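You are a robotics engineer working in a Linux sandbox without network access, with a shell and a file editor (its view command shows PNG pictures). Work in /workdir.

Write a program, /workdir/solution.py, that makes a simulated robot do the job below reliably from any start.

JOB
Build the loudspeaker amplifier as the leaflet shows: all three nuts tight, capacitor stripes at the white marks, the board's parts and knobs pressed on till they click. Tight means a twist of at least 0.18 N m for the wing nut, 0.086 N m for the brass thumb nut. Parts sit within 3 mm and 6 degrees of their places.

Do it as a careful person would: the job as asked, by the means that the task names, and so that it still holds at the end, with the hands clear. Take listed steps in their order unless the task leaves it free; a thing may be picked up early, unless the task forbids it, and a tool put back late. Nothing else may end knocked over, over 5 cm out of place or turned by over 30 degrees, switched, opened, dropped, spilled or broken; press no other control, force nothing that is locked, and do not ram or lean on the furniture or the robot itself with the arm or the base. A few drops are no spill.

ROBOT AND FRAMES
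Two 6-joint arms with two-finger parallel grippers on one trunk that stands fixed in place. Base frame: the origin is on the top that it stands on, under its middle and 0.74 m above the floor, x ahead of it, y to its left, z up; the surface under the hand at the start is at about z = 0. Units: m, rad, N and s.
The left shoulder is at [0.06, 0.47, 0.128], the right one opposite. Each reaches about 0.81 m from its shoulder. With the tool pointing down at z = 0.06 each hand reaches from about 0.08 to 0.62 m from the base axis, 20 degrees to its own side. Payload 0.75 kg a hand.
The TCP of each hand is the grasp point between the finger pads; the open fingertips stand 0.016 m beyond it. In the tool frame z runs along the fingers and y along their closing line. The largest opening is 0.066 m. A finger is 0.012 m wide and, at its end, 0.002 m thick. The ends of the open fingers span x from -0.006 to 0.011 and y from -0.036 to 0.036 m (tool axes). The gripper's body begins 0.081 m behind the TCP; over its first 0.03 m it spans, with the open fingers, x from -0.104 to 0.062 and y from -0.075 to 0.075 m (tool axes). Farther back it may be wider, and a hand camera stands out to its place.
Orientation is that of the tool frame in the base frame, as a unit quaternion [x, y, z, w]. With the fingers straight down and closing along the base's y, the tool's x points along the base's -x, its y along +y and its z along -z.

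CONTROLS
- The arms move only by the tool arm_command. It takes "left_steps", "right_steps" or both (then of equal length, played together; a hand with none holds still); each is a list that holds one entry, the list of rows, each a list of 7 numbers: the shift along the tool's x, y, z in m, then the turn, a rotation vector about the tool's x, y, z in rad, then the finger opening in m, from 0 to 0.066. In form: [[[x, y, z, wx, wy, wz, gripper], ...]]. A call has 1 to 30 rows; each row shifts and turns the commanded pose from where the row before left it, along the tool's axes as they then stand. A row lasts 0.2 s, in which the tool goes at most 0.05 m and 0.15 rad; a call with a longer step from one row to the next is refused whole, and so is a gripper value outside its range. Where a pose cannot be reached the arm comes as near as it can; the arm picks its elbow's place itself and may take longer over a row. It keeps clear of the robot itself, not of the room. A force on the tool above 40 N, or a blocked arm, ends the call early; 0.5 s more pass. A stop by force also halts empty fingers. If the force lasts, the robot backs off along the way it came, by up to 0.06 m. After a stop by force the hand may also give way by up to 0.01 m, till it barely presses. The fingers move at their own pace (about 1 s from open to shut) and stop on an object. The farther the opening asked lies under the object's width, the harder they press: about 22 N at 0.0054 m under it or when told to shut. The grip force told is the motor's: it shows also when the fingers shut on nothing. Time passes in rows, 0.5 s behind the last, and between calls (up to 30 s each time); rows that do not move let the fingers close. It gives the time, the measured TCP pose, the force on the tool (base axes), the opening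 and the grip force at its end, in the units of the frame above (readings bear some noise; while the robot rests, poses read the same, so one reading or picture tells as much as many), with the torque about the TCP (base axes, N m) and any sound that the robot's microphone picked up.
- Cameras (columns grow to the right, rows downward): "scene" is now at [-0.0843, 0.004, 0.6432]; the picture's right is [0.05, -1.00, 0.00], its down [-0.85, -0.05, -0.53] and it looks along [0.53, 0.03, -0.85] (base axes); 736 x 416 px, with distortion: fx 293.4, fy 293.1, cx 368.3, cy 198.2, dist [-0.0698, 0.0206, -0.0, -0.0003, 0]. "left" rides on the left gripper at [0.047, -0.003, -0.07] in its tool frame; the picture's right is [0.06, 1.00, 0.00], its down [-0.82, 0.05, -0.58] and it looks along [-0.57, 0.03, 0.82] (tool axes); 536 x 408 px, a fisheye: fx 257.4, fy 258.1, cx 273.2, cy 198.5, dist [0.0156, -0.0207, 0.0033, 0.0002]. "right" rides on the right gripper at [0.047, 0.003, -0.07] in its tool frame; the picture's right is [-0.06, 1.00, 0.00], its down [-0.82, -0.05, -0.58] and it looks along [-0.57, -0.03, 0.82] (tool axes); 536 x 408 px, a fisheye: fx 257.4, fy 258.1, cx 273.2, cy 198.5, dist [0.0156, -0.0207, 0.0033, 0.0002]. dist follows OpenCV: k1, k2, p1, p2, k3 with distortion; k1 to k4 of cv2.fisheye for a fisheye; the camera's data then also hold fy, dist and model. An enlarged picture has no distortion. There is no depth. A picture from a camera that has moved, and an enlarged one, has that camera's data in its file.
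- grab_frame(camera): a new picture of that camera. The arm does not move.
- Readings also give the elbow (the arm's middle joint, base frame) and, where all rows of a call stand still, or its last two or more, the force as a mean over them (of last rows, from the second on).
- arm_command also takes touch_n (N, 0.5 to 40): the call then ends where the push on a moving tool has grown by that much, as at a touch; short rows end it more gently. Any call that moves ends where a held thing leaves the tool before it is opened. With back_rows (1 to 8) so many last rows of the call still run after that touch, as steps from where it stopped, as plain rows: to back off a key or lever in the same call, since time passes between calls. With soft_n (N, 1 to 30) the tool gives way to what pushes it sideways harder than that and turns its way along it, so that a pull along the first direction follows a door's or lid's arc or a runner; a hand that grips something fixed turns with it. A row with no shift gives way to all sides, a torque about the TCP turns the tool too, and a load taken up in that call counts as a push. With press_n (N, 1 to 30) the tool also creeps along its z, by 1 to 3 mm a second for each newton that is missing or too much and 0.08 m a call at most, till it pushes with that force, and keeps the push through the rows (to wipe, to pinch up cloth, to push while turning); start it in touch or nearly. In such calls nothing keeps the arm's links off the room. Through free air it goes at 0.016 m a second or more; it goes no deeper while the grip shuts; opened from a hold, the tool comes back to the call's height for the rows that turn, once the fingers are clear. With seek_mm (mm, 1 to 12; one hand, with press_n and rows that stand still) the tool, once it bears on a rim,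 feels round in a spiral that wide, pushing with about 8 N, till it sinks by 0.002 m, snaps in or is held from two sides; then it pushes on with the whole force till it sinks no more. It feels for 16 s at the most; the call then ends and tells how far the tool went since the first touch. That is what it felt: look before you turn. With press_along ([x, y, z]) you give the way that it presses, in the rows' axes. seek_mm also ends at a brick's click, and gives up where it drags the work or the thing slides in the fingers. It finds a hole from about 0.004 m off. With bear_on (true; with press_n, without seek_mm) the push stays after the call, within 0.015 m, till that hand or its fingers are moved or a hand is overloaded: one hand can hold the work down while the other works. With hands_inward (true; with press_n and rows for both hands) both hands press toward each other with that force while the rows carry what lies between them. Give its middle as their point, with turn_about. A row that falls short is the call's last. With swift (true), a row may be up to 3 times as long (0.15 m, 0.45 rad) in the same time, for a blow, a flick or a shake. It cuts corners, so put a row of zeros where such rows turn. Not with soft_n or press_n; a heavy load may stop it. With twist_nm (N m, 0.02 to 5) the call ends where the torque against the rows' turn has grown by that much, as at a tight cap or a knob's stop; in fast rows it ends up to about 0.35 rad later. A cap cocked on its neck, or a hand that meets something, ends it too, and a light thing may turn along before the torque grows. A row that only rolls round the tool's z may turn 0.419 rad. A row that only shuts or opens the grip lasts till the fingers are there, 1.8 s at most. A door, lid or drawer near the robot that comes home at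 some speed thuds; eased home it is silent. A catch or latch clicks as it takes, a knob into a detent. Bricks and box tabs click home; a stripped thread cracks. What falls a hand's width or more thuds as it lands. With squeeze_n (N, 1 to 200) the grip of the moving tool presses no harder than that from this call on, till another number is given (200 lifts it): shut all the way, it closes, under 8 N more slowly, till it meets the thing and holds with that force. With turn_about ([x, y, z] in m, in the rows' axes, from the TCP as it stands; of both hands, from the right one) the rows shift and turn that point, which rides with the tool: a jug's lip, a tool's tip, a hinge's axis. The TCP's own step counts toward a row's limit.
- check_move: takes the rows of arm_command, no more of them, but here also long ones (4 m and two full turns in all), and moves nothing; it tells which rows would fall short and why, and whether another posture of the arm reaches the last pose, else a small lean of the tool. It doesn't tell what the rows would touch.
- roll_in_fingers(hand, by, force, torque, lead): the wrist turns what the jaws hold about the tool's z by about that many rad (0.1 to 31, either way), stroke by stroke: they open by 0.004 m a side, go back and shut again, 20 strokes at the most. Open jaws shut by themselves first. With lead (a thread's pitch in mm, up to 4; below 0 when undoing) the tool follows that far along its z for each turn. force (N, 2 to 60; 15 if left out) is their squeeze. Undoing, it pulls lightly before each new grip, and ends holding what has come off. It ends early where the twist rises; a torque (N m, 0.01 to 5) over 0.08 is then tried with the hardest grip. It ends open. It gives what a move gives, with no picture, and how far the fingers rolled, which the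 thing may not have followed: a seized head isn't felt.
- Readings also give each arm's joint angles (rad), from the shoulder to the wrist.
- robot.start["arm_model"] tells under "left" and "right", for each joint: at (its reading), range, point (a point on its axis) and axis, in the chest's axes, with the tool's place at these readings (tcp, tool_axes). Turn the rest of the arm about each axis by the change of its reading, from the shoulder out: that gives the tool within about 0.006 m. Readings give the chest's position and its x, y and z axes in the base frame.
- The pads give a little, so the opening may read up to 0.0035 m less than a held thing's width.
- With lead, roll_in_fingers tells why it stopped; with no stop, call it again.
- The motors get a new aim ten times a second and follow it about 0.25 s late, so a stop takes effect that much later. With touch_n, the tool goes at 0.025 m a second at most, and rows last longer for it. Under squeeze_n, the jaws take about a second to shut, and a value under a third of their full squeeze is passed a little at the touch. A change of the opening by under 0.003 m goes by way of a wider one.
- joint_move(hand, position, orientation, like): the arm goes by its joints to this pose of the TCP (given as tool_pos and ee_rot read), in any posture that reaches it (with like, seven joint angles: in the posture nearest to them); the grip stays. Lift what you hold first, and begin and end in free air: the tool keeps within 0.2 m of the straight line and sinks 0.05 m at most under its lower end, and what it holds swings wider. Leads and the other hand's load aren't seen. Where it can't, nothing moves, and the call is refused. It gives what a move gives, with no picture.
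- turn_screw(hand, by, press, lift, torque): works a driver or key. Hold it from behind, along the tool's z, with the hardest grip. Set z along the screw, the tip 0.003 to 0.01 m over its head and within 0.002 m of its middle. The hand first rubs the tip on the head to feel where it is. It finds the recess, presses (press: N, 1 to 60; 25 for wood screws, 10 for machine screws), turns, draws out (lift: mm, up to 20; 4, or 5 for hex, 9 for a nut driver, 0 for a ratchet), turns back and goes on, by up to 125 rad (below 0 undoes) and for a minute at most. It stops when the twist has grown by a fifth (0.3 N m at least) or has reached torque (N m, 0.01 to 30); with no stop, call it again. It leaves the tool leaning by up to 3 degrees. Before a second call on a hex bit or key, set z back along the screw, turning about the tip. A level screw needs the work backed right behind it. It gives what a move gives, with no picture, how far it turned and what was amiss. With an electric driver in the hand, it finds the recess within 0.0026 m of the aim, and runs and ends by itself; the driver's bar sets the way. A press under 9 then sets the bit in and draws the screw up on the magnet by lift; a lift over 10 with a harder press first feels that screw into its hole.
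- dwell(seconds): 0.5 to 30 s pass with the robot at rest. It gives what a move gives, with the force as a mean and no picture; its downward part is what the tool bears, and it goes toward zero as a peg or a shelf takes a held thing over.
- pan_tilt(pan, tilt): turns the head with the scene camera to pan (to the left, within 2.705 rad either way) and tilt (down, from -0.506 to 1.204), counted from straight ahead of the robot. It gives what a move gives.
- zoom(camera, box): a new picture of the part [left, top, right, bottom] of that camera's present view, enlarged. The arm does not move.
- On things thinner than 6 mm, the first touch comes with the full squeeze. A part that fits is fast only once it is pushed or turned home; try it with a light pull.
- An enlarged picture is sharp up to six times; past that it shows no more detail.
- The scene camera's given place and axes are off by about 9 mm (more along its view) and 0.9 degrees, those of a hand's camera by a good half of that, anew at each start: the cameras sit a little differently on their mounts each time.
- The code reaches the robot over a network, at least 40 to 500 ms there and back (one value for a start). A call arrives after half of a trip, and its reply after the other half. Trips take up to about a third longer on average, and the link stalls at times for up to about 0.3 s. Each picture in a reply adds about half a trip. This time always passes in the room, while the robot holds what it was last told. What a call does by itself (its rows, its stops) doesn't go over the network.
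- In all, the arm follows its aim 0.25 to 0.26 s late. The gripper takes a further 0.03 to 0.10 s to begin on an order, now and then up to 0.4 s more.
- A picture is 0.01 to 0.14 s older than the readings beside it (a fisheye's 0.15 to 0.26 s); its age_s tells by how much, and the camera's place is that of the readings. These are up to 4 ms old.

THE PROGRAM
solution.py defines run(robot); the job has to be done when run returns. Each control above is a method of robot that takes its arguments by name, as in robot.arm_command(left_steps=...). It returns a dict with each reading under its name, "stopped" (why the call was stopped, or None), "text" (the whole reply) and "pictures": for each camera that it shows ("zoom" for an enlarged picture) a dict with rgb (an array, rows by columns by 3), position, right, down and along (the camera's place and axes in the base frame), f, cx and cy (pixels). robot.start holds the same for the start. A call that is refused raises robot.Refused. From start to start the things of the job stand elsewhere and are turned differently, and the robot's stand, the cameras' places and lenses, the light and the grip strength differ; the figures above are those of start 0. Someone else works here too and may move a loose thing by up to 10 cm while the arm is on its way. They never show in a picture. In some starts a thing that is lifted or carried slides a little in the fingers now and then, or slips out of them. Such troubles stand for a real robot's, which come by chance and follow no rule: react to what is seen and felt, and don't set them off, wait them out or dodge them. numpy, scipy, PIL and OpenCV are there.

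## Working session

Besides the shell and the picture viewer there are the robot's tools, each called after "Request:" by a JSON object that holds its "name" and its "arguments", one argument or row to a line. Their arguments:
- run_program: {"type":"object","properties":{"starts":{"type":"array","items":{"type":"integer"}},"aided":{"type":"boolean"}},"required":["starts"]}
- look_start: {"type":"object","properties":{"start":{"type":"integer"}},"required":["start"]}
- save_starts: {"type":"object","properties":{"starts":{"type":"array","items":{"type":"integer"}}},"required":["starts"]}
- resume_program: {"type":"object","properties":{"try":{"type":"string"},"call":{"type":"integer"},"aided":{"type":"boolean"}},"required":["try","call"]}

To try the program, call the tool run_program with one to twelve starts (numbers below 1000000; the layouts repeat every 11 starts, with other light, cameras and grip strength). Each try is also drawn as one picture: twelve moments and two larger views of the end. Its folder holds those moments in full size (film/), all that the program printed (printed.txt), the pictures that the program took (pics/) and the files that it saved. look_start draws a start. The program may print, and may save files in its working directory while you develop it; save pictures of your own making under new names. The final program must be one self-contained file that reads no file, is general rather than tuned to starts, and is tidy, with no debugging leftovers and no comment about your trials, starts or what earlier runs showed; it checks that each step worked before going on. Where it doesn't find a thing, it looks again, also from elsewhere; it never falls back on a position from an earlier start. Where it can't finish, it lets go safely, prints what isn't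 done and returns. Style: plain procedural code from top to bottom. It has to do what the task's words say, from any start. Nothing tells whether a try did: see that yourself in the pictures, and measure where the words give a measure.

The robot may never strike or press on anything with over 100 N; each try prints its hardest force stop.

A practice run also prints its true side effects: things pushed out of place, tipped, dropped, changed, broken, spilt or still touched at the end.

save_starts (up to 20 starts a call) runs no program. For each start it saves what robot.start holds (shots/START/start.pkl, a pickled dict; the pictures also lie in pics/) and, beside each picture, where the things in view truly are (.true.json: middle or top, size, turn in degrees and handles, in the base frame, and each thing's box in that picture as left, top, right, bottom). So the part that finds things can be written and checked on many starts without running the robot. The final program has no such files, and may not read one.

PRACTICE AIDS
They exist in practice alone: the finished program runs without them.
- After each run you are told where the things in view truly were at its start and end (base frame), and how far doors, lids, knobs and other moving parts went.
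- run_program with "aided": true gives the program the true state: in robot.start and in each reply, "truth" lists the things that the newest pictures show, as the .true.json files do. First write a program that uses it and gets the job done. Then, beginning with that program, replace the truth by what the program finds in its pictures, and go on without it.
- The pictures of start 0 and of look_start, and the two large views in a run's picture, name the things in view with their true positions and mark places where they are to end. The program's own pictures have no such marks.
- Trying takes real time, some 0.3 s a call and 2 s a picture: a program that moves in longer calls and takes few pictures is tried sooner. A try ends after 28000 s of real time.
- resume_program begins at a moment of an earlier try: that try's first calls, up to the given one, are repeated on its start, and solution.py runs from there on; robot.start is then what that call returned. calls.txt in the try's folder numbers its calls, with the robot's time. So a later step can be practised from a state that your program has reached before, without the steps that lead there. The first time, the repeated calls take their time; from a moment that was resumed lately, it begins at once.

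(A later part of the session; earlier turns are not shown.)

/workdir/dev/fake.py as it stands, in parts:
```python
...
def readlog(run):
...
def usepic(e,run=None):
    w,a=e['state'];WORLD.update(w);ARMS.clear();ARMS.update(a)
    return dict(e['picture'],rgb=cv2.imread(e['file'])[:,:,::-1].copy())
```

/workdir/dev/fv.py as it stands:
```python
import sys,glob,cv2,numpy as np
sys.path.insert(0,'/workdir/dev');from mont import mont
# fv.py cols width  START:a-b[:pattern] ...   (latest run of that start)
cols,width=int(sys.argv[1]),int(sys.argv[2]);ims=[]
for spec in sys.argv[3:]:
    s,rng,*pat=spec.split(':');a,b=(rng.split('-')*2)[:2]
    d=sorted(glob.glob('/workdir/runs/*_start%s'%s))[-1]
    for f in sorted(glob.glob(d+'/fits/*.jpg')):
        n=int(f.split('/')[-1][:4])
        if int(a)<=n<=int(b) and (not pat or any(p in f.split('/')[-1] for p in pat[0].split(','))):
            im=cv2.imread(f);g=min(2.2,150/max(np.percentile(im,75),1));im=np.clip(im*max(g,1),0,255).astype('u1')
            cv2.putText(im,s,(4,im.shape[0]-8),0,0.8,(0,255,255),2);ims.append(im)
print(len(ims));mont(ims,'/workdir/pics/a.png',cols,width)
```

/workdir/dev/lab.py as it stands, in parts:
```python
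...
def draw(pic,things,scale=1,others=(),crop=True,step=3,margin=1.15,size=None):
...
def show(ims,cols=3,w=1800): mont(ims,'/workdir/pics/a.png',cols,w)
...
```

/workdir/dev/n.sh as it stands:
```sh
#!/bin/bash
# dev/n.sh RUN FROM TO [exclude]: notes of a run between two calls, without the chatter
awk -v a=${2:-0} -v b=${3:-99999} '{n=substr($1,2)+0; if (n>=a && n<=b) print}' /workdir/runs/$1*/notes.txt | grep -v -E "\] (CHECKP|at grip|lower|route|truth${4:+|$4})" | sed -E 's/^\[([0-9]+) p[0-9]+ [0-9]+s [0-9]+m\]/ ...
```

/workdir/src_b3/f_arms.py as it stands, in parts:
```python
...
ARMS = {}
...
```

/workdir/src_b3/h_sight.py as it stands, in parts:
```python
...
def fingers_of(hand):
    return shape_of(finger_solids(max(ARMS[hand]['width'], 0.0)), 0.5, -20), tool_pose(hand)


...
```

View /workdir/pics/a.png

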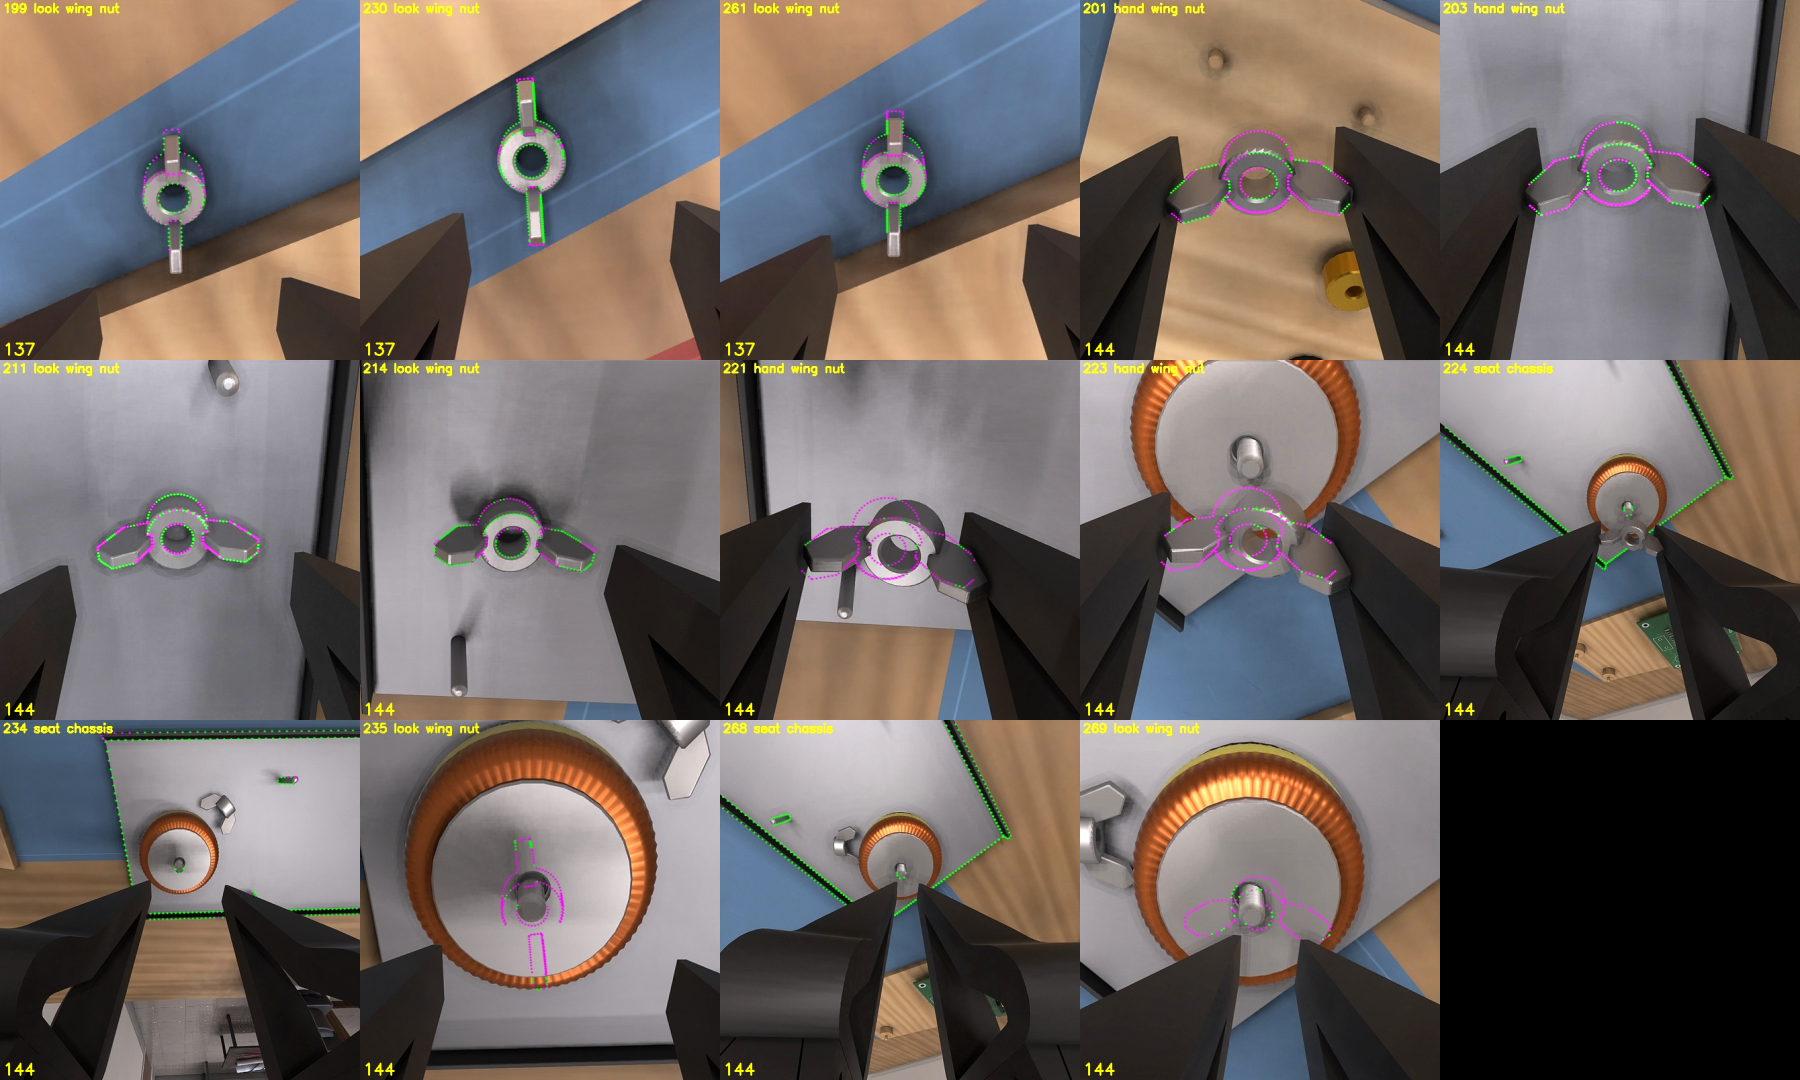

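```bash
cd /workdir && grep -E "\] (view|arm|mount|fixtures)" runs/024_start137/notes.txt | cut -c1-130; for s in 143 154 135 136 138 139 140 141 142 144 145; do grep -E "\] (arm) " runs/024_start$s/notes.txt | cut -d' ' -f5-14 | tr '\n' ' '; echo; done
```

```text
[24 p21 9s 1m] fixtures {'mat': 0.7, 'chassis': 0.86, 'small tray': 0.83, 'large tray': 0.64}
[28 p23 46s 4m] mount left 0.91 [ 0.2 -5.4  3.   6.4  1.1 -1.2]
[31 p24 54s 4m] view left 0.89 [  9.1   3.3   2.4 -36.8  32.8  56.5]
[33 p25 61s 4m] view left 0.78 [ 1.   2.  -3.   7.6  4.7  0.6]
[38 p27 78s 5m] view left 0.92 [0.3 0.4 0.5 0.  1.4 2.5]
[40 p28 83s 5m] view left 0.79 [ 0.6  0.5  0.7 -5.2  4.4  0.1]
[42 p29 88s 5m] view left 0.85 [-0.6  0.9 -0.3 -3.8 -0.9  0.3]
[44 p30 94s 5m] view left 0.87 [ 0.1 -0.3  0.1  0.6  1.3 -0.4]
[46 p31 99s 5m] view left 0.8 [ 0.3  0.3 -0.3 -0.4 -1.4  1.7]
[48 p32 106s 5m] view left 0.81 [ 0.2 -0.   0.5 -2.1  2.5  1.3]
[48 p32 106s 5m] arm left [ 11.  -2.  -3. -17. -13. -47.] [0.87 0.83 0.78]
[52 p34 110s 5m] mount right 0.22 [-1.7 -3.3  3.5 -2.8  3.3 -1.1]
[60 p36 134s 6m] view right 0.8 [ 11.4  13.   -2.1  29.9  17.  -11.8]
[62 p37 142s 6m] view right 0.88 [  9.2  -4.9  -0.9  -0.8 -17.5 -10. ]
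[64 p38 146s 6m] view right 0.85 [-0.6  2.   2.9  3.   0.2  1.2]
[66 p39 154s 6m] view right 0.81 [ 1.1 -1.  -1.6 -2.3 -2.2 -1.5]
[68 p40 158s 6m] view right 0.8 [ 1.  -1.1 -0.6 -1.9 -0.8 -0.7]
[72 p42 165s 6m] view right 0.83 [ 1.3 -1.5 -0.3 -0.9  2.6 -0.8]
[74 p43 170s 7m] view right 0.85 [-1.1 -1.   0.3  4.4  1.7 -1.3]
[74 p43 170s 7m] arm right [-1.  1. -1. 24.  2.  8.] [0.95 0.99 0.95]
arm left [ 16.  -2.   0. -19. arm right [ 15.  -3.   7. -19. 
arm left [-14.  -2.  -1. -19.  19. arm right [-14.  -4.   8. -20. -18. 
arm left [-8. -4.  8. -9. -2. 13.] [0.99 arm right [-11.  -7.   2.   
arm left [  6.  -5.   0. arm right [-27.  -2.  -1.  22.  
arm left [-10.  -5.   4. -31.  arm right [ -6.   6. -11. -42. -33. 
arm left [ -4.   6. -10.  26. arm right [ 14.  -0.   2. -28. 
arm left [ -1.   0.   4. arm right [ 10.   4.   3. 
arm left [-18.  -1.  -2.  30.  arm right [ -1.  -0.   9. -28. 
arm left [ 13.  10.   4.  arm right [ 23.   2.  -5. -42. 
arm left [ -6.  -2.   2.  arm right [  9.   0.  -3. 
arm left [ 12.   7.  -2. -18. arm right [-12.  -3.  -9.  60. -19. 
```

```bash
cd /workdir && W=150 dev/n.sh 024_start137 335 1480 "regrip|tighten|sink [0-9-]|in hand|fixture|offered|turn |SOUND|seat (chassis|board)|stroke" | awk '{print}' | cut -c1-110 | sed -n '1,135p'
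```

```text
353 TRUE [('wing nut', [0.241, -0.282, 0.009], [0.0, 0.017], 59.0, 1)]
353 MOVE spacer right 0.000111 seat [0.18 -0. 0.01] lean 0 w 0.012 None
355 look spacer 0.593 1 [-0.61 1.11 0.53 12.85 -8.21 -1.57]
360 shut 10.9 12 [-0.6 0.54 -0.29 8.01 -0.36 1.56]
373 sunk [2.45 -0.05 23.87]
373 FUMBLE
375 MOVE spacer right 0.000129 seat [0.18 -0. 0.01] lean 0.359 w 0.012 right
383 sunk [1.98 -0.26 23.94]
383 FUMBLE
385 MOVE spacer right 0.000129 seat [0.18 -0. 0.01] lean 0.359 w 0.012 right
393 sunk [1.29 0.1 23.96]
393 FUMBLE
395 MOVE spacer right 0.000129 seat [0.18 -0. 0.01] lean 0.359 w 0.012 right
403 sunk [1.45 0.5 24.05]
403 FUMBLE
405 MOVE spacer right 0.000129 seat [0.18 -0. 0.01] lean 0.359 w 0.012 right
413 sunk [2.84 0.39 23.92]
414 sought [1.21 -0.52 23.43]
414 FUMBLE
416 MOVE spacer right 1.5 rest [0.16 -0.13 -0. ] lean 0.359 w 0.012 right
426 look spacer 0.766 1 [-3.21 0.12 0.59 19.21 -1.68 21.48]
426 MOVE spacer right 0.0003 seat [0.18 -0. 0.01] lean 0 w 0.012 None
428 look spacer 0.747 1 [-0.26 0.02 -0.08 2.06 -1.09 -0.23]
433 shut 10.7 12 [0.41 0.38 -0.94 -1.33 1.74 -2.49]
445 sunk [1.16 -0.28 23.69]
445 FUMBLE
447 MOVE spacer right 7.09e-05 seat [0.18 -0. 0.01] lean 0.124 w 0.012 right
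455 sunk [1.19 0.31 23.7 ]
455 FUMBLE
457 MOVE spacer right 7.13e-05 seat [0.18 -0. 0.01] lean 0.124 w 0.012 right
465 sunk [2.01 -0.2 23.55]
465 FUMBLE
467 MOVE spacer right 7.1e-05 seat [0.18 -0. 0.01] lean 0.124 w 0.012 right
475 sunk [1.51 0.87 23.35]
475 FUMBLE
477 MOVE spacer right 7.12e-05 seat [0.18 -0. 0.01] lean 0.124 w 0.012 right
485 sunk [2.24 0.32 23.37]
486 sought [1.06 -0.28 22.84]
486 FUMBLE
488 MOVE spacer right 1.5 rest [0.16 -0.13 -0. ] lean 0.124 w 0.012 right
498 look spacer 0.755 1 [-3.54 0.16 0.6 19.49 -0.92 4.5 ]
498 MOVE spacer right 0.00037 seat [0.18 -0. 0.01] lean 0 w 0.012 None
500 look spacer 0.734 1 [-0.27 -0.06 0.08 2.24 -1.21 -0.37]
505 shut 10.6 12 [-0.2 0.21 -0.51 0.36 -2.04 0.02]
515 sunk [2.63 0.16 23.25]
515 FUMBLE
517 MOVE spacer right 8.57e-05 seat [0.18 -0. 0.01] lean 0.117 w 0.012 right
526 sunk [1.88 0.99 23.43]
526 FUMBLE
528 MOVE spacer right 8.53e-05 seat [0.18 -0. 0.01] lean 0.117 w 0.012 right
537 sunk [0.81 0.04 23.74]
537 FUMBLE
539 MOVE spacer right 8.53e-05 seat [0.18 -0. 0.01] lean 0.117 w 0.012 right
549 sunk [1.48 -1.7 17.45]
556 look spacer 0.527 0.835 [-0.13 0.35 0.19 54.95 -18.59 1.02]
556 SEATED spacer 0.527 0.728 0.243 0.385 0 [('white spacer', [0.17, -0.01, 0.014], [0.008, 0.02], 148.0, 0), 
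556 MOVE spacer right 0.000519 seat [0.32 -0.01 0.01] lean 0 w 0.012 None
558 look spacer 0.651 1 [-0.91 1. 0.23 4.15 6.93 0.97]
563 shut 10.6 12 [0.13 0.3 -1.16 6.88 -2.9 -1.29]
573 sunk [1.21 0.53 19.84]
573 FUMBLE
575 MOVE spacer right 0.000138 seat [0.31 -0.01 0.01] lean 0.386 w 0.012 right
586 sunk [1.93 0.05 19.9 ]
586 FUMBLE
588 MOVE spacer right 0.000138 seat [0.31 -0.01 0.01] lean 0.386 w 0.012 right
596 sunk [1.59 -0.25 19.55]
596 FUMBLE
598 MOVE spacer right 0.000138 seat [0.31 -0.01 0.01] lean 0.386 w 0.012 right
606 sunk [1.54 0.47 19.63]
606 FUMBLE
608 MOVE spacer right 0.000137 seat [0.31 -0.01 0.01] lean 0.386 w 0.012 right
617 sunk [1.63 -1.01 19.7 ]
618 sought [0.23 -2.99 -0.29]
625 look spacer 0.656 0.89 [-0.25 -0.2 0.45 22.62 -12.27 -4.31]
625 SEATED spacer 0.656 -0.204 0.113 0.395 1 [('white spacer', [0.17, -0.01, 0.014], [0.008, 0.02], 148.0, 0),
625 MOVE spacer right 0.038 seat [0.19 0.09 0.01] lean 5 w 0.012 None
627 look spacer 0.577 1 [0.33 0.63 -0.69 9.15 -15.31 1.99]
632 shut 11 12 [-0.41 -0.64 -1.28 -1.26 0.48 -5.29]
642 sunk [0.76 -0.39 20.23]
642 FUMBLE
644 MOVE spacer right 0.014 seat [0.19 0.09 0.01] lean 4.91 w 0.012 right
653 sunk [0.56 0.26 20.12]
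653 FUMBLE
655 MOVE spacer right 0.014 seat [0.19 0.09 0.01] lean 4.91 w 0.012 right
665 sunk [2.03 0.24 20.35]
665 FUMBLE
667 MOVE spacer right 0.014 seat [0.19 0.09 0.01] lean 4.91 w 0.012 right
675 sunk [0.91 -0.08 20.32]
675 FUMBLE
677 MOVE spacer right 0.014 seat [0.19 0.09 0.01] lean 4.91 w 0.012 right
688 sunk [0.88 -0.42 19.95]
689 sought [-4.24 -1.32 19.16]
689 FUMBLE
691 MOVE spacer right 1.52 rest [0.33 0.03 0.01] lean 4.91 w 0.012 right
701 look spacer 0.498 1 [-0.81 2.65 0.07 -0.87 -30.47 -22.68]
701 MOVE spacer left 0.00382 seat [0.19 0.09 0.01] lean 0 w 0.012 None
705 look spacer 0.451 1 [-0.12 -1.17 -0.03 -12.93 -1.85 -25.38]
711 shut 11 12 [-0.6 0.08 0.6 1.65 -1.37 -3.17]
724 sunk [0.71 -0.03 14.16]
732 look spacer 0.392 0.862 [-0.34 0.25 -0.31 30.41 9.25 62.01]
732 SEATED spacer 0.392 -0.959 0.232 0.392 1 [('white spacer', [0.17, -0.01, 0.014], [0.008, 0.02], 148.0, 0),
732 MOVE spacer right 0.111 seat [0.32 0.08 0.01] lean 10 w 0.012 None
735 look spacer 0.719 1 [-0.19 0.25 0.4 19.86 1.7 -12.07]
740 shut 10.7 12 [0.15 -1.02 -1.03 2.02 2.98 4.11]
752 sunk [0.98 -0.26 23.17]
752 FUMBLE
754 MOVE spacer right 0.0888 seat [0.32 0.08 0.01] lean 10.1 w 0.012 right
763 sunk [0.84 -0.29 23.09]
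763 FUMBLE
765 MOVE spacer right 0.0887 seat [0.32 0.08 0.01] lean 10.1 w 0.012 right
778 sunk [1.16 0.57 23.42]
778 FUMBLE
780 MOVE spacer right 0.087 seat [0.32 0.08 0.01] lean 10.1 w 0.012 right
788 sunk [2.3 -0.67 22.82]
788 FUMBLE
790 MOVE spacer right 0.088 seat [0.32 0.08 0.01] lean 10.1 w 0.012 right
798 sunk [1.89 -0.96 23.21]
799 sought [2.54 0.36 22.34]
799 FUMBLE
801 MOVE spacer right 1.53 rest [0.32 0.03 0.01] lean 10.1 w 0.012 right
811 look spacer 0.607 1 [1.63 3.84 -0.2 10.09 -36.33 -48.41]
811 MOVE spacer left 0.00709 seat [0.32 0.08 0.01] lean 0 w 0.012 None
814 look spacer 0.353 1 [-0.17 -1.55 0.66 -10.39 -26.84 -22.25]
815 find spacer 0 []
815 second look 0.562 []
820 shut 10.9 12 [-0.08 0.45 -0.45 2.88 0.67 -0.93]
830 sunk [0.01 0.15 23.58]
830 FUMBLE
832 MOVE spacer left 0.000182 seat [0.32 0.08 0.01] lean 0.209 w 0.012 left
841 sunk [0.27 0.76 23.25]
841 FUMBLE
843 MOVE spacer left 0.000188 seat [0.32 0.08 0.01] lean 0.207 w 0.012 left
854 sunk [1.45 -0.72 18.74]
862 look spacer 0.397 0.852 [-0.46 0.08 0.18 -10.87 -3.75 -2.15]
862 SEATED spacer 0.397 -0.517 0.331 0.385 1 [('white spacer', [0.17, -0.01, 0.014], [0.008, 0.02], 148.0, 0),
```

```bash
cd /workdir && grep -h -E "\] mount" runs/02[1-4]_start*/notes.txt | awk '{print $6,$7}' | sort -k2 -n | head -12 | tr '\n' ';'; echo; grep -h -E "\] mount" runs/02[1-4]_start*/notes.txt | sed -E 's/.*\[ *([-0-9. ]+)\]$/\1/' | python3 -c "
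import sys,numpy as np
a=np.array([[float(x) for x in l.split()] for l in sys.stdin]);print(len(a),a.mean(0).round(1),a.std(0).round(1),abs(a).max(0))"
cat > dev/w2.py <<'EOF'
exec(open('dev/fake.py').read())
ims=[]
for s in sys.argv[1:]:
    L=readlog('024_start'+s)
    for e in [e for e in L if e['what']=='picture' and e['tag']=='right'][:2]:
        m=usepic(e);m['pose']=ARMS['right']['mount'];sh,_=fingers_of('right')
        ims.append(draw(m,[(sh,np.eye(4))],crop=False,size=600))
show(ims,4,1800)
EOF
python3 dev/w2.py 137 136
```

```text
right 0.22;right 0.59;left 0.69;left 0.7;left 0.7;left 0.72;right 0.73;left 0.75;right 0.76;right 0.78;left 0.79;left 0.8;
70 [-0.8 -0.   0.2 -0.9  2.5  0.3] [3.8 3.2 5.6 5.2 5.  5.7] [10.5  6.9 13.8 14.8 13.5 16.7]
```

View /workdir/pics/a.png

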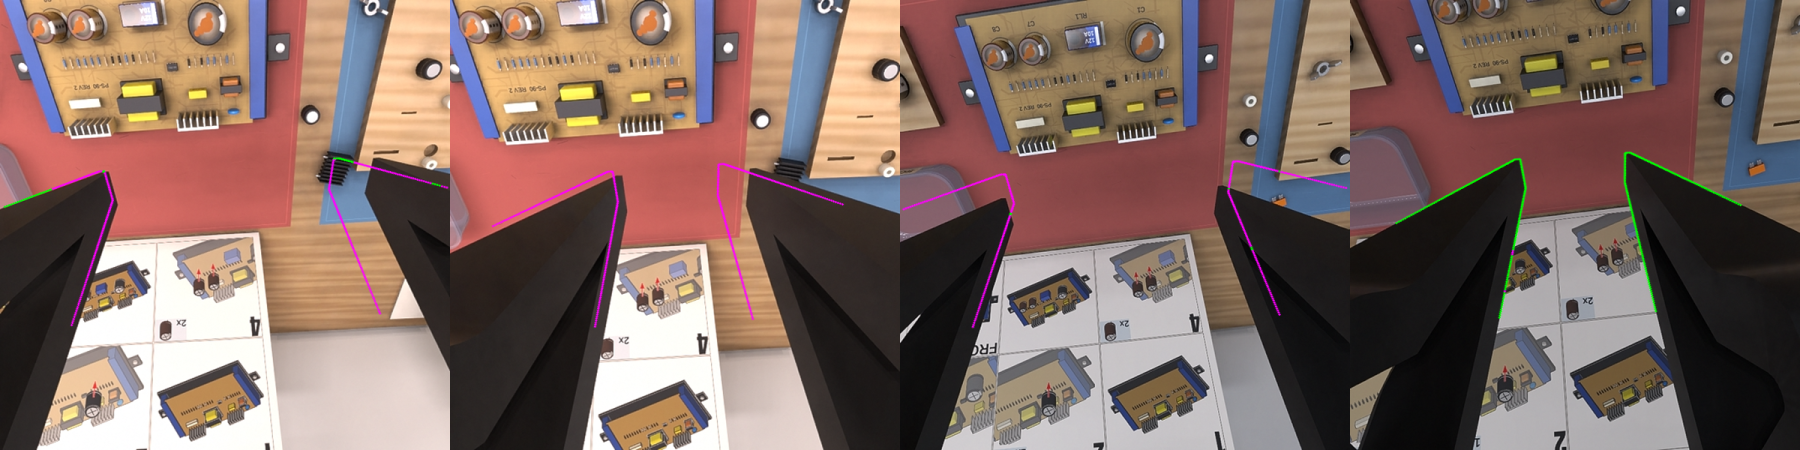

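```bash
cd /workdir && W=170 dev/n.sh 024_start141 975 1076 "regrip|tighten|in hand|fixture|offered" | head -24;  grep -E "^\[10(0[5-9]|1[01]) " runs/024_start141/notes.txt | cut -c1-120; echo; W=170 dev/n.sh 024_start140 1295 1335 "regrip|tighten|in hand|fixture|offered"; grep -E "^\[(130[0-5]) " runs/024_start140/notes.txt | cut -c1-120; python3 dev/fv.py 5 1800 141:975-1011:knob 140:1295-1332:look
```

```text
981 shut 17.1 17.7 [1.72 0.79 -2.29 -1.59 3.27 4.46]
982 DROP red knob lift [326.54 -73.65 63.07]
983 TROUBLE red knob dropped for practice
1006 find red knob 1 [0.88]
1006 found red knob 1 [array([0.34, -0.09, 0.02])]
1006 TRUE []
1006 MOVE red knob right 8.41 rest [0.31 -0.04 0.02] lean 125 w 0.0177 None
1008 look red knob 0.508 1 [-0.21 -0.55 -0.79 22.84 18.36 6.15]
1011 blocked -6.78
1011 TROUBLE red knob the fingers do not get round the red knob
1035 TRUE []
1035 no plan red knob [0.34 -0.09 0.02] [0 0] [424 154] 16
1035 TROUBLE red knob no hand gets at the red knob
1055 find red knob 1 [0.55]
1055 found red knob 1 [array([0.34, -0.09, 0.02])]
1055 TRUE []
1055 no plan red knob [0.34 -0.09 0.02] [0 0] [424 154] 16
1055 TROUBLE red knob no hand gets at the red knob
1075 find red knob 1 [0.36]
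1075 found red knob 1 [array([0.34, -0.09, 0.02])]
1075 TRUE []
1075 no plan red knob [0.34 -0.09 0.02] [0 0] [424 154] 16
1075 TROUBLE red knob no hand gets at the red knob
1075 GIVE UP red knob
[1006 p246 1876s 75m] fixture chassis 0.9 [-0.16  0.75 -0.09 -0.38 -0.29 -1.93]
[1006 p246 1876s 75m] fixture small tray 0.97 [ 0.13 -1.01  0.38 -1.35 -0.49 -2.74]
[1006 p246 1876s 75m] fixture large tray 0.738 [ 0.    0.   -0.33 -2.08  0.68  0.01]
[1006 p246 1876s 75m] find red knob 1 [0.88]
[1006 p246 1876s 75m] found red knob 1 [array([ 0.34, -0.09,  0.02])]
[1006 p246 1876s 75m] TRUE []
[1006 p246 1876s 75m] CHECKPOINT advance red knob
[1006 p246 1876s 75m] MOVE red knob right 8.41 rest [ 0.31 -0.04  0.02] lean 125 w 0.0177 None
[1006 p246 1876s 75m] route right 2 2
[1008 p247 1887s 75m] look red knob 0.508 1 [-0.21 -0.55 -0.79 22.84 18.36  6.15]
[1010 p247 1890s 75m] lower [-0.24 -1.96 11.78 -4.71]
[1011 p247 1892s 75m] blocked -6.78
[1011 p247 1892s 75m] at grip [ 0.38  0.49 10.73 -1.66 -0.08 11.02]
[1011 p247 1892s 75m] TROUBLE red knob the fingers do not get round the red knob

1296 look black knob 0.429 1 [-0.38 0.23 -1.34 -1.72 -2.86 0.32]
1297 find black knob 1 [0.51]
1297 second look 0.515 [(0.51, array([-0., 0., 1., 1354., -797., -10.]))]
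1297 MOVE black knob left 1.27 seat [0.21 0.1 0.03] lean 35 w 0.0177 None
1301 look black knob 0.34 1 [1.61 -0.11 0.84 -2.28 -3.62 11.86]
1302 find black knob 2 [0.51, 0.07, 0.0]
1302 second look 0.44 [(0.51, array([-14., 8., 1., -1105., -1920., -2215.]))]
1305 blocked -4.44
1305 TROUBLE black knob the fingers do not get round the black knob
1330 TRUE []
1330 MOVE black knob left 1.37 seat [0.21 0.1 0.03] lean 35 w 0.0177 None
1333 look black knob 0.326 1 [-0.03 0.21 0.03 -0.03 -0.16 -0.86]
1334 find black knob 2 [0.5, 0.05, 0.0]
1334 second look 0.443 [(0.5, array([-14., 8., 1., -1103., -1918., -2213.]))]
[1301 p355 2508s 101m] look black knob 0.34 1 [ 1.61 -0.11  0.84 -2.28 -3.62 11.86]
[1302 p356 2508s 101m] find black knob 2 [0.51, 0.07, 0.0]
[1302 p356 2508s 101m] second look 0.44 [(0.51, array([  -14.,     8.,     1., -1105., -1920., -2215.]))]
[1304 p356 2514s 101m] lower [-1.18  1.02  9.44 -3.66]
[1305 p356 2515s 101m] blocked -4.44
[1305 p356 2515s 101m] at grip [ -0.16  -0.15   9.56  -9.18 -11.46  -1.85]
[1305 p356 2515s 101m] TROUBLE black knob the fingers do not get round the black knob
3
```

View /workdir/pics/a.png

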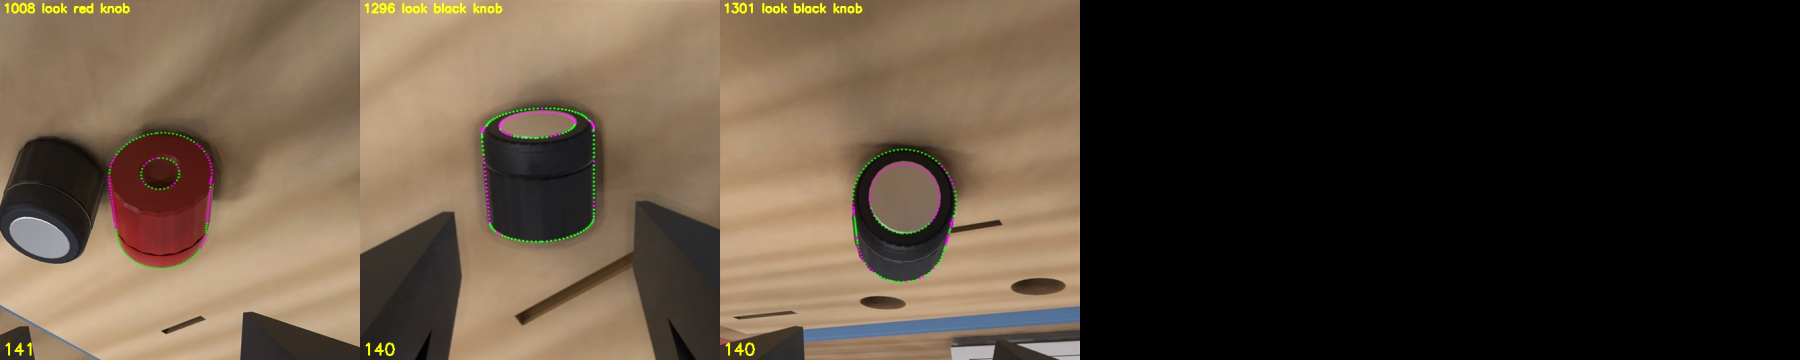

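```bash
cd /workdir && W=175 dev/n.sh 024_start143 690 930 "in hand|fixture|offered|sink [0-9-]|tighten" | cut -c1-165 | head -70
```

```text
694 sunk [-0.76 -0.83 6.77]
694 FUMBLE
696 MOVE thumb nut left 4.71 seat [0.48 0.03 0.02] lean 10.1 w 0.016 left
699 seat chassis 0.946 0.946 63 [-0.26 0.09 0. -0.01 0.02 1.51]
706 sunk [-0.15 0.04 3.81]
711 seat chassis 0.861 0.861 174 [-0.18 0.93 0.11 0.16 -0.4 3.75]
712 look thumb nut 0.285 1 [0.97 2.47 0.31 121.64 -31.33 46.77]
712 SEATED thumb nut 0.285 7.43 1 0.223 0 [('brass thumb ', [0.488, 0.032, 0.033], [0.026, 0.039], -17.0, 0), ('brass thumb ', [0.353, -0.056, 0.029], [0.022, 0.035]
712 stroke room 15.8
719 regrip [0.11 0. 0.97] [0. 0. 0.] [0. 0. 0.] 4.32
721 turn -2.61 -2.07 w 15.4 twist -0.00883 h 5.2 [-0.67 -0.86 2.5 ] stopped in row 5 (left hand): the torque grew by the amount asked; the commanded pose is now the 
728 regrip [-1.09 -1.83 4.12] [0. 0. 0.] [0.35 0.39 -0. ] -7.74
729 regrip [0.37 -2.11 3.6 ] [-0.66 -1.1 2.47] [0.35 0.39 -0. ] -9.2
730 regrip [1.5 -0.81 0.05] [-0.43 -2.36 4.63] [0.35 0.39 -0. ] -7.92
732 turn -2.61 1.58 w 15.4 twist 0.0501 h 5.14 [1.61 1.09 -3.8 ] None
734 regrip [-1.34 2.32 -11.34] [0.47 -2.85 4.66] [0.25 -0.53 0. ] -11.3
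735 regrip [-1.27 2.21 -7.94] [-0.33 -1.46 -2.14] [0.25 -0.53 0. ] -6.36
736 regrip [1.59 -0.59 3.38] [-1.1 -0.13 -6.9 ] [0.25 -0.53 0. ] -5.81
737 regrip [0.33 0.68 -4.33] [-0.14 -0.49 -4.87] [0.25 -0.53 0. ] -7.7
740 turn -2.61 1.58 w 15.7 twist 0.1 h 4.67 [-0.23 -1.4 -0.16] None
748 regrip [-1.57 -0.2 3.85] [0.05 -0.08 -7.47] [0.02 0.9 -0. ] -7.67
749 regrip [0.48 -0.92 2.64] [-0.89 -0.2 -5.16] [0.02 0.9 -0. ] -7.03
750 regrip [-1.02 0.65 -4.57] [-0.6 -0.75 -3.58] [0.02 0.9 -0. ] -6.02
751 regrip [-2.06 1.48 -3.49] [-1.21 -0.36 -6.32] [0.02 0.9 -0. ] -7.21
754 turn -2.61 1.58 w 15.4 twist 0.155 h 4.2 [4.48 -0.77 2.63] None
784 regrip [-1.12 -3.48 7.63] [-2.45 0.53 -8.42] [-1.79 1.12 -0. ] -4.25e+03
785 regrip [2.61 2.03 0.58] [-3.12 -1.55 -3.84] [-1.79 1.12 -0. ] -5.65e+03
786 regrip [-0.07 1.73 -6.17] [-1.55 -0.34 -3.49] [-1.79 1.12 -0. ] -5.65e+03
787 regrip [0.04 1.91 0.03] [-1.59 0.7 -7.19] [-1.79 1.12 -0. ] -5.65e+03
790 turn -2.61 3.03 w 15 twist 0.186 h 3.74 [0.9 -1.72 0.67] None
793 regrip [1.88 4.79 -0.9 ] [-1.57 1.85 -7.17] [-0.86 1.83 -0. ] -2.86e+03
794 regrip [2.2 6.89 -2.51] [-0.44 4.72 -7.71] [-0.86 1.83 -0. ] -2.86e+03
795 regrip [0.17 11.21 -2.75] [0.88 8.86 -9.22] [-0.86 1.83 -0. ] -2.86e+03
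796 regrip [-0.28 14.93 -1.25] [0.98 12. -10.87] [-0.86 1.83 -0. ] -2.86e+03
798 TROUBLE thumb nut the fingers slip off the thumb nut
823 TRUE [('brass thumb ', [0.487, 0.033, 0.031], [0.025, 0.038], -125.0, 0), ('brass thumb ', [0.353, -0.056, 0.029], [0.022, 0.035], -20.0, 0)]
826 seat chassis 0.871 0.871 91 [-0.33 -0.48 0.1 0.06 0.12 -0.21]
827 look thumb nut 0.309 1 [0.41 0.95 0.19 27.03 -12.37 37.07]
827 SEATED thumb nut 0.309 2.31 0.713 0.227 0 [('brass thumb ', [0.487, 0.033, 0.031], [0.025, 0.038], -125.0, 0), ('brass thumb ', [0.353, -0.056, 0.029], [0.022, 0
827 stroke room 16
834 regrip [0.59 -0.25 2.83] [0. 0. 0.] [0. 0. 0.] 4.81
835 regrip [-0.02 -0.81 0.57] [0.36 -0.15 1.7 ] [0. 0. 0.] 4.15
837 turn -2.61 1.57 w 15.6 twist 0.102 h 2.31 [1.73 -1.61 0.05] None
846 regrip [-0.85 0.39 1.2 ] [0.34 -0.63 2.04] [-0.79 0.36 0. ] -2.66
848 turn -2.61 1.57 w 15.3 twist 0.0712 h 1.85 [-0.82 -1.66 0.69] None
850 regrip [-1.29 0.36 -4.75] [-0.17 -0.4 2.77] [-0.69 1.23 0. ] -6.24
851 regrip [-2.4 1.93 -5.17] [-0.94 -0.18 -0.08] [-0.69 1.23 0. ] -1.08
852 regrip [-0.06 -0.45 1.93] [-2.38 0.98 -3.19] [-0.69 1.23 0. ] 3.78
854 turn -2.61 1.57 w 15.2 twist 0.0965 h 1.38 [2.27 -1.8 1.61] None
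856 regrip [-2.22 -1.45 1.05] [-2.42 0.71 -2.03] [-1.63 1.65 0. ] -0.308
857 regrip [0.21 -0.77 -0.21] [-3.75 -0.16 -1.4 ] [-1.63 1.65 0. ] 1.29
859 turn -2.61 1.57 w 15.4 twist 0.0803 h 0.916 [-1.13 -1.88 -0.19] None
861 regrip [-1.47 2.61 -5.56] [-3.63 -0.62 -1.52] [-0.79 1.91 -0. ] -3.01
862 regrip [-1.37 2.19 -4.25] [-4.51 0.95 -4.86] [-0.79 1.91 -0. ] 2.1
863 regrip [-1.33 0.89 -2.71] [-5.33 2.26 -7.41] [-0.79 1.91 -0. ] 3.32
864 regrip [1.35 -1.7 2.7 ] [-6.13 2.8 -9.04] [-0.79 1.91 -0. ] 2.12
867 turn -2.61 -1.86 w 15 twist -0.0637 h 0.45 [-0.05 -1.34 1.95] stopped in row 8 (left hand): the torque grew by the amount asked; the commanded pose is now the me
874 regrip [-0.07 -1.98 0.64] [0. 0. 0.] [0.11 1.45 0. ] 0.987
876 turn -2.61 1.57 w 15.3 twist 0.0594 h 0.365 [0.14 -0.72 -2.44] None
878 regrip [-1.53 1.25 -4.99] [-0.04 -1.19 0.38] [-0.01 0.67 0. ] 1.67
879 regrip [-0.36 0. -2.89] [-0.96 -0.44 -2.61] [-0.01 0.67 0. ] 6.7
880 regrip [-0.69 0.41 -2.99] [-1.18 -0.43 -4.34] [-0.01 0.67 0. ] 6.95
881 regrip [-1.14 0.83 -2.89] [-1.59 -0.19 -6.14] [-0.01 0.67 0. ] 6.95
884 turn -2.61 -1.55 w 15.9 twist -0.047 h -0.101 [1.59 0.28 -2.4 ] stopped in row 9 (left hand): the torque grew by the amount asked; the commanded pose is now the 
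906 seat chassis 0.811 0.811 198 [-0.98 2.07 0.29 0.1 -0.15 8.7 ]
907 look thumb nut 0.38 1 [0.37 0.26 -0.26 6.48 4.07 -16.35]
907 SEATED thumb nut 0.38 0.602 0.236 0.36 1 [('brass thumb ', [0.487, 0.035, 0.029], [0.022, 0.035], -21.0, 0), ('brass thumb ', [0.353, -0.055, 0.029], [0.022, 0.0
907 MOVE capacitor right 0.0353 seat [0.37 -0.01 0.02] lean 5 w 0.022 None
911 look capacitor 0.613 1 [-1.08 0.39 0.71 9.16 10.78 66.05]
916 shut 20.4 22 [-0.67 -0.63 -1.48 -3.34 0.85 -4.93]
```

```bash
cd /workdir && W=150 dev/n.sh 024_start137 1400 1560 "regrip|tighten|sink [0-9-]|fixture|offered|turn |SOUND|seat (chassis|board)|stroke" | cut -c1-130 | tail -42; python3 dev/fv.py 5 1800 137:1440-1552:card,hunt 143:780-830:thumb
```

```text
1443 pressed 6 False [-0.01 -0.84 3.53]
1445 pressed 6 True [-0.17 -6.71 1.13]
1447 pressed 10 False [-0.13 -6.67 1.13]
1448 FUMBLE
1450 MOVE card right 0.000849 seat [0.21 0.03 0.03] lean 0.817 w 0.038 right
1452 in hand card still 0.164 [3.56 0.05 6.44] CHOSEN
1452 in hand card slid 0.265 [8.34 -11.79 72.3 ] CHOSEN
1452 in hand card tipped 0.316 [3.83 -0.41 202.08] CHOSEN
1452 in hand card tipped 0.318 [3.79 -0.29 203.38] CHOSEN
1452 MOVE card right 0.0901 seat [0.21 0.03 0.03] lean 12.4 w 0.038 right
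1454 in hand card still 0.322 [0.01 0.01 -0.65] CHOSEN
1454 in hand card slid 0.321 [0. 0.04 -0.28] 
1461 sunk [0.04 -1.35 2.25]
1462 pressed 6 False [-0.25 -2.58 1.98]
1464 pressed 6 True [-6.35 6.99 -7.57]
1466 pressed 10 False [-8.11 0.43 -7.61]
1467 FUMBLE
1469 no plan card [0.21 0.02 0.04] [0 1] [136 104] 16
1477 TROUBLE card no hand gets at the card
1501 find card 0 []
1501 found card 1 []
1501 TRUE [('red tone car', [0.09, 0.001, 0.003], [0.0, 0.006], -6.0, 90)]
1503 find card 1 [0.65]
1503 MOVE card left 3.13 rest [0.39 0.32 0.01] lean 60 w 0.038 None
1505 look card 0.0611 1 [0.52 2.05 -0.66 14.11 -8.94 3.18]
1506 find card 0 []
1506 second look 0.0688 []
1506 TROUBLE card the card is not where it was
1530 find card 0 []
1530 found card 1 []
1530 TRUE [('red tone car', [0.09, 0.001, 0.003], [0.0, 0.006], -6.0, 90)]
1532 find card 1 [0.4]
1534 find card 1 [0.23, 0.0]
1537 find card 1 [0.46]
1539 find card 0 []
1541 find card 1 [0.47]
1543 find card 0 []
1543 MOVE card right 3.62 rest [0.4 -0.2 0.02] lean 65 w 0.038 None
1549 look card 0.0499 1 [0.76 1.68 0.19 60.19 -10.76 -54.48]
1550 find card 0 []
1550 second look 0.0483 []
1550 TROUBLE card the card is not where it was
20
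```

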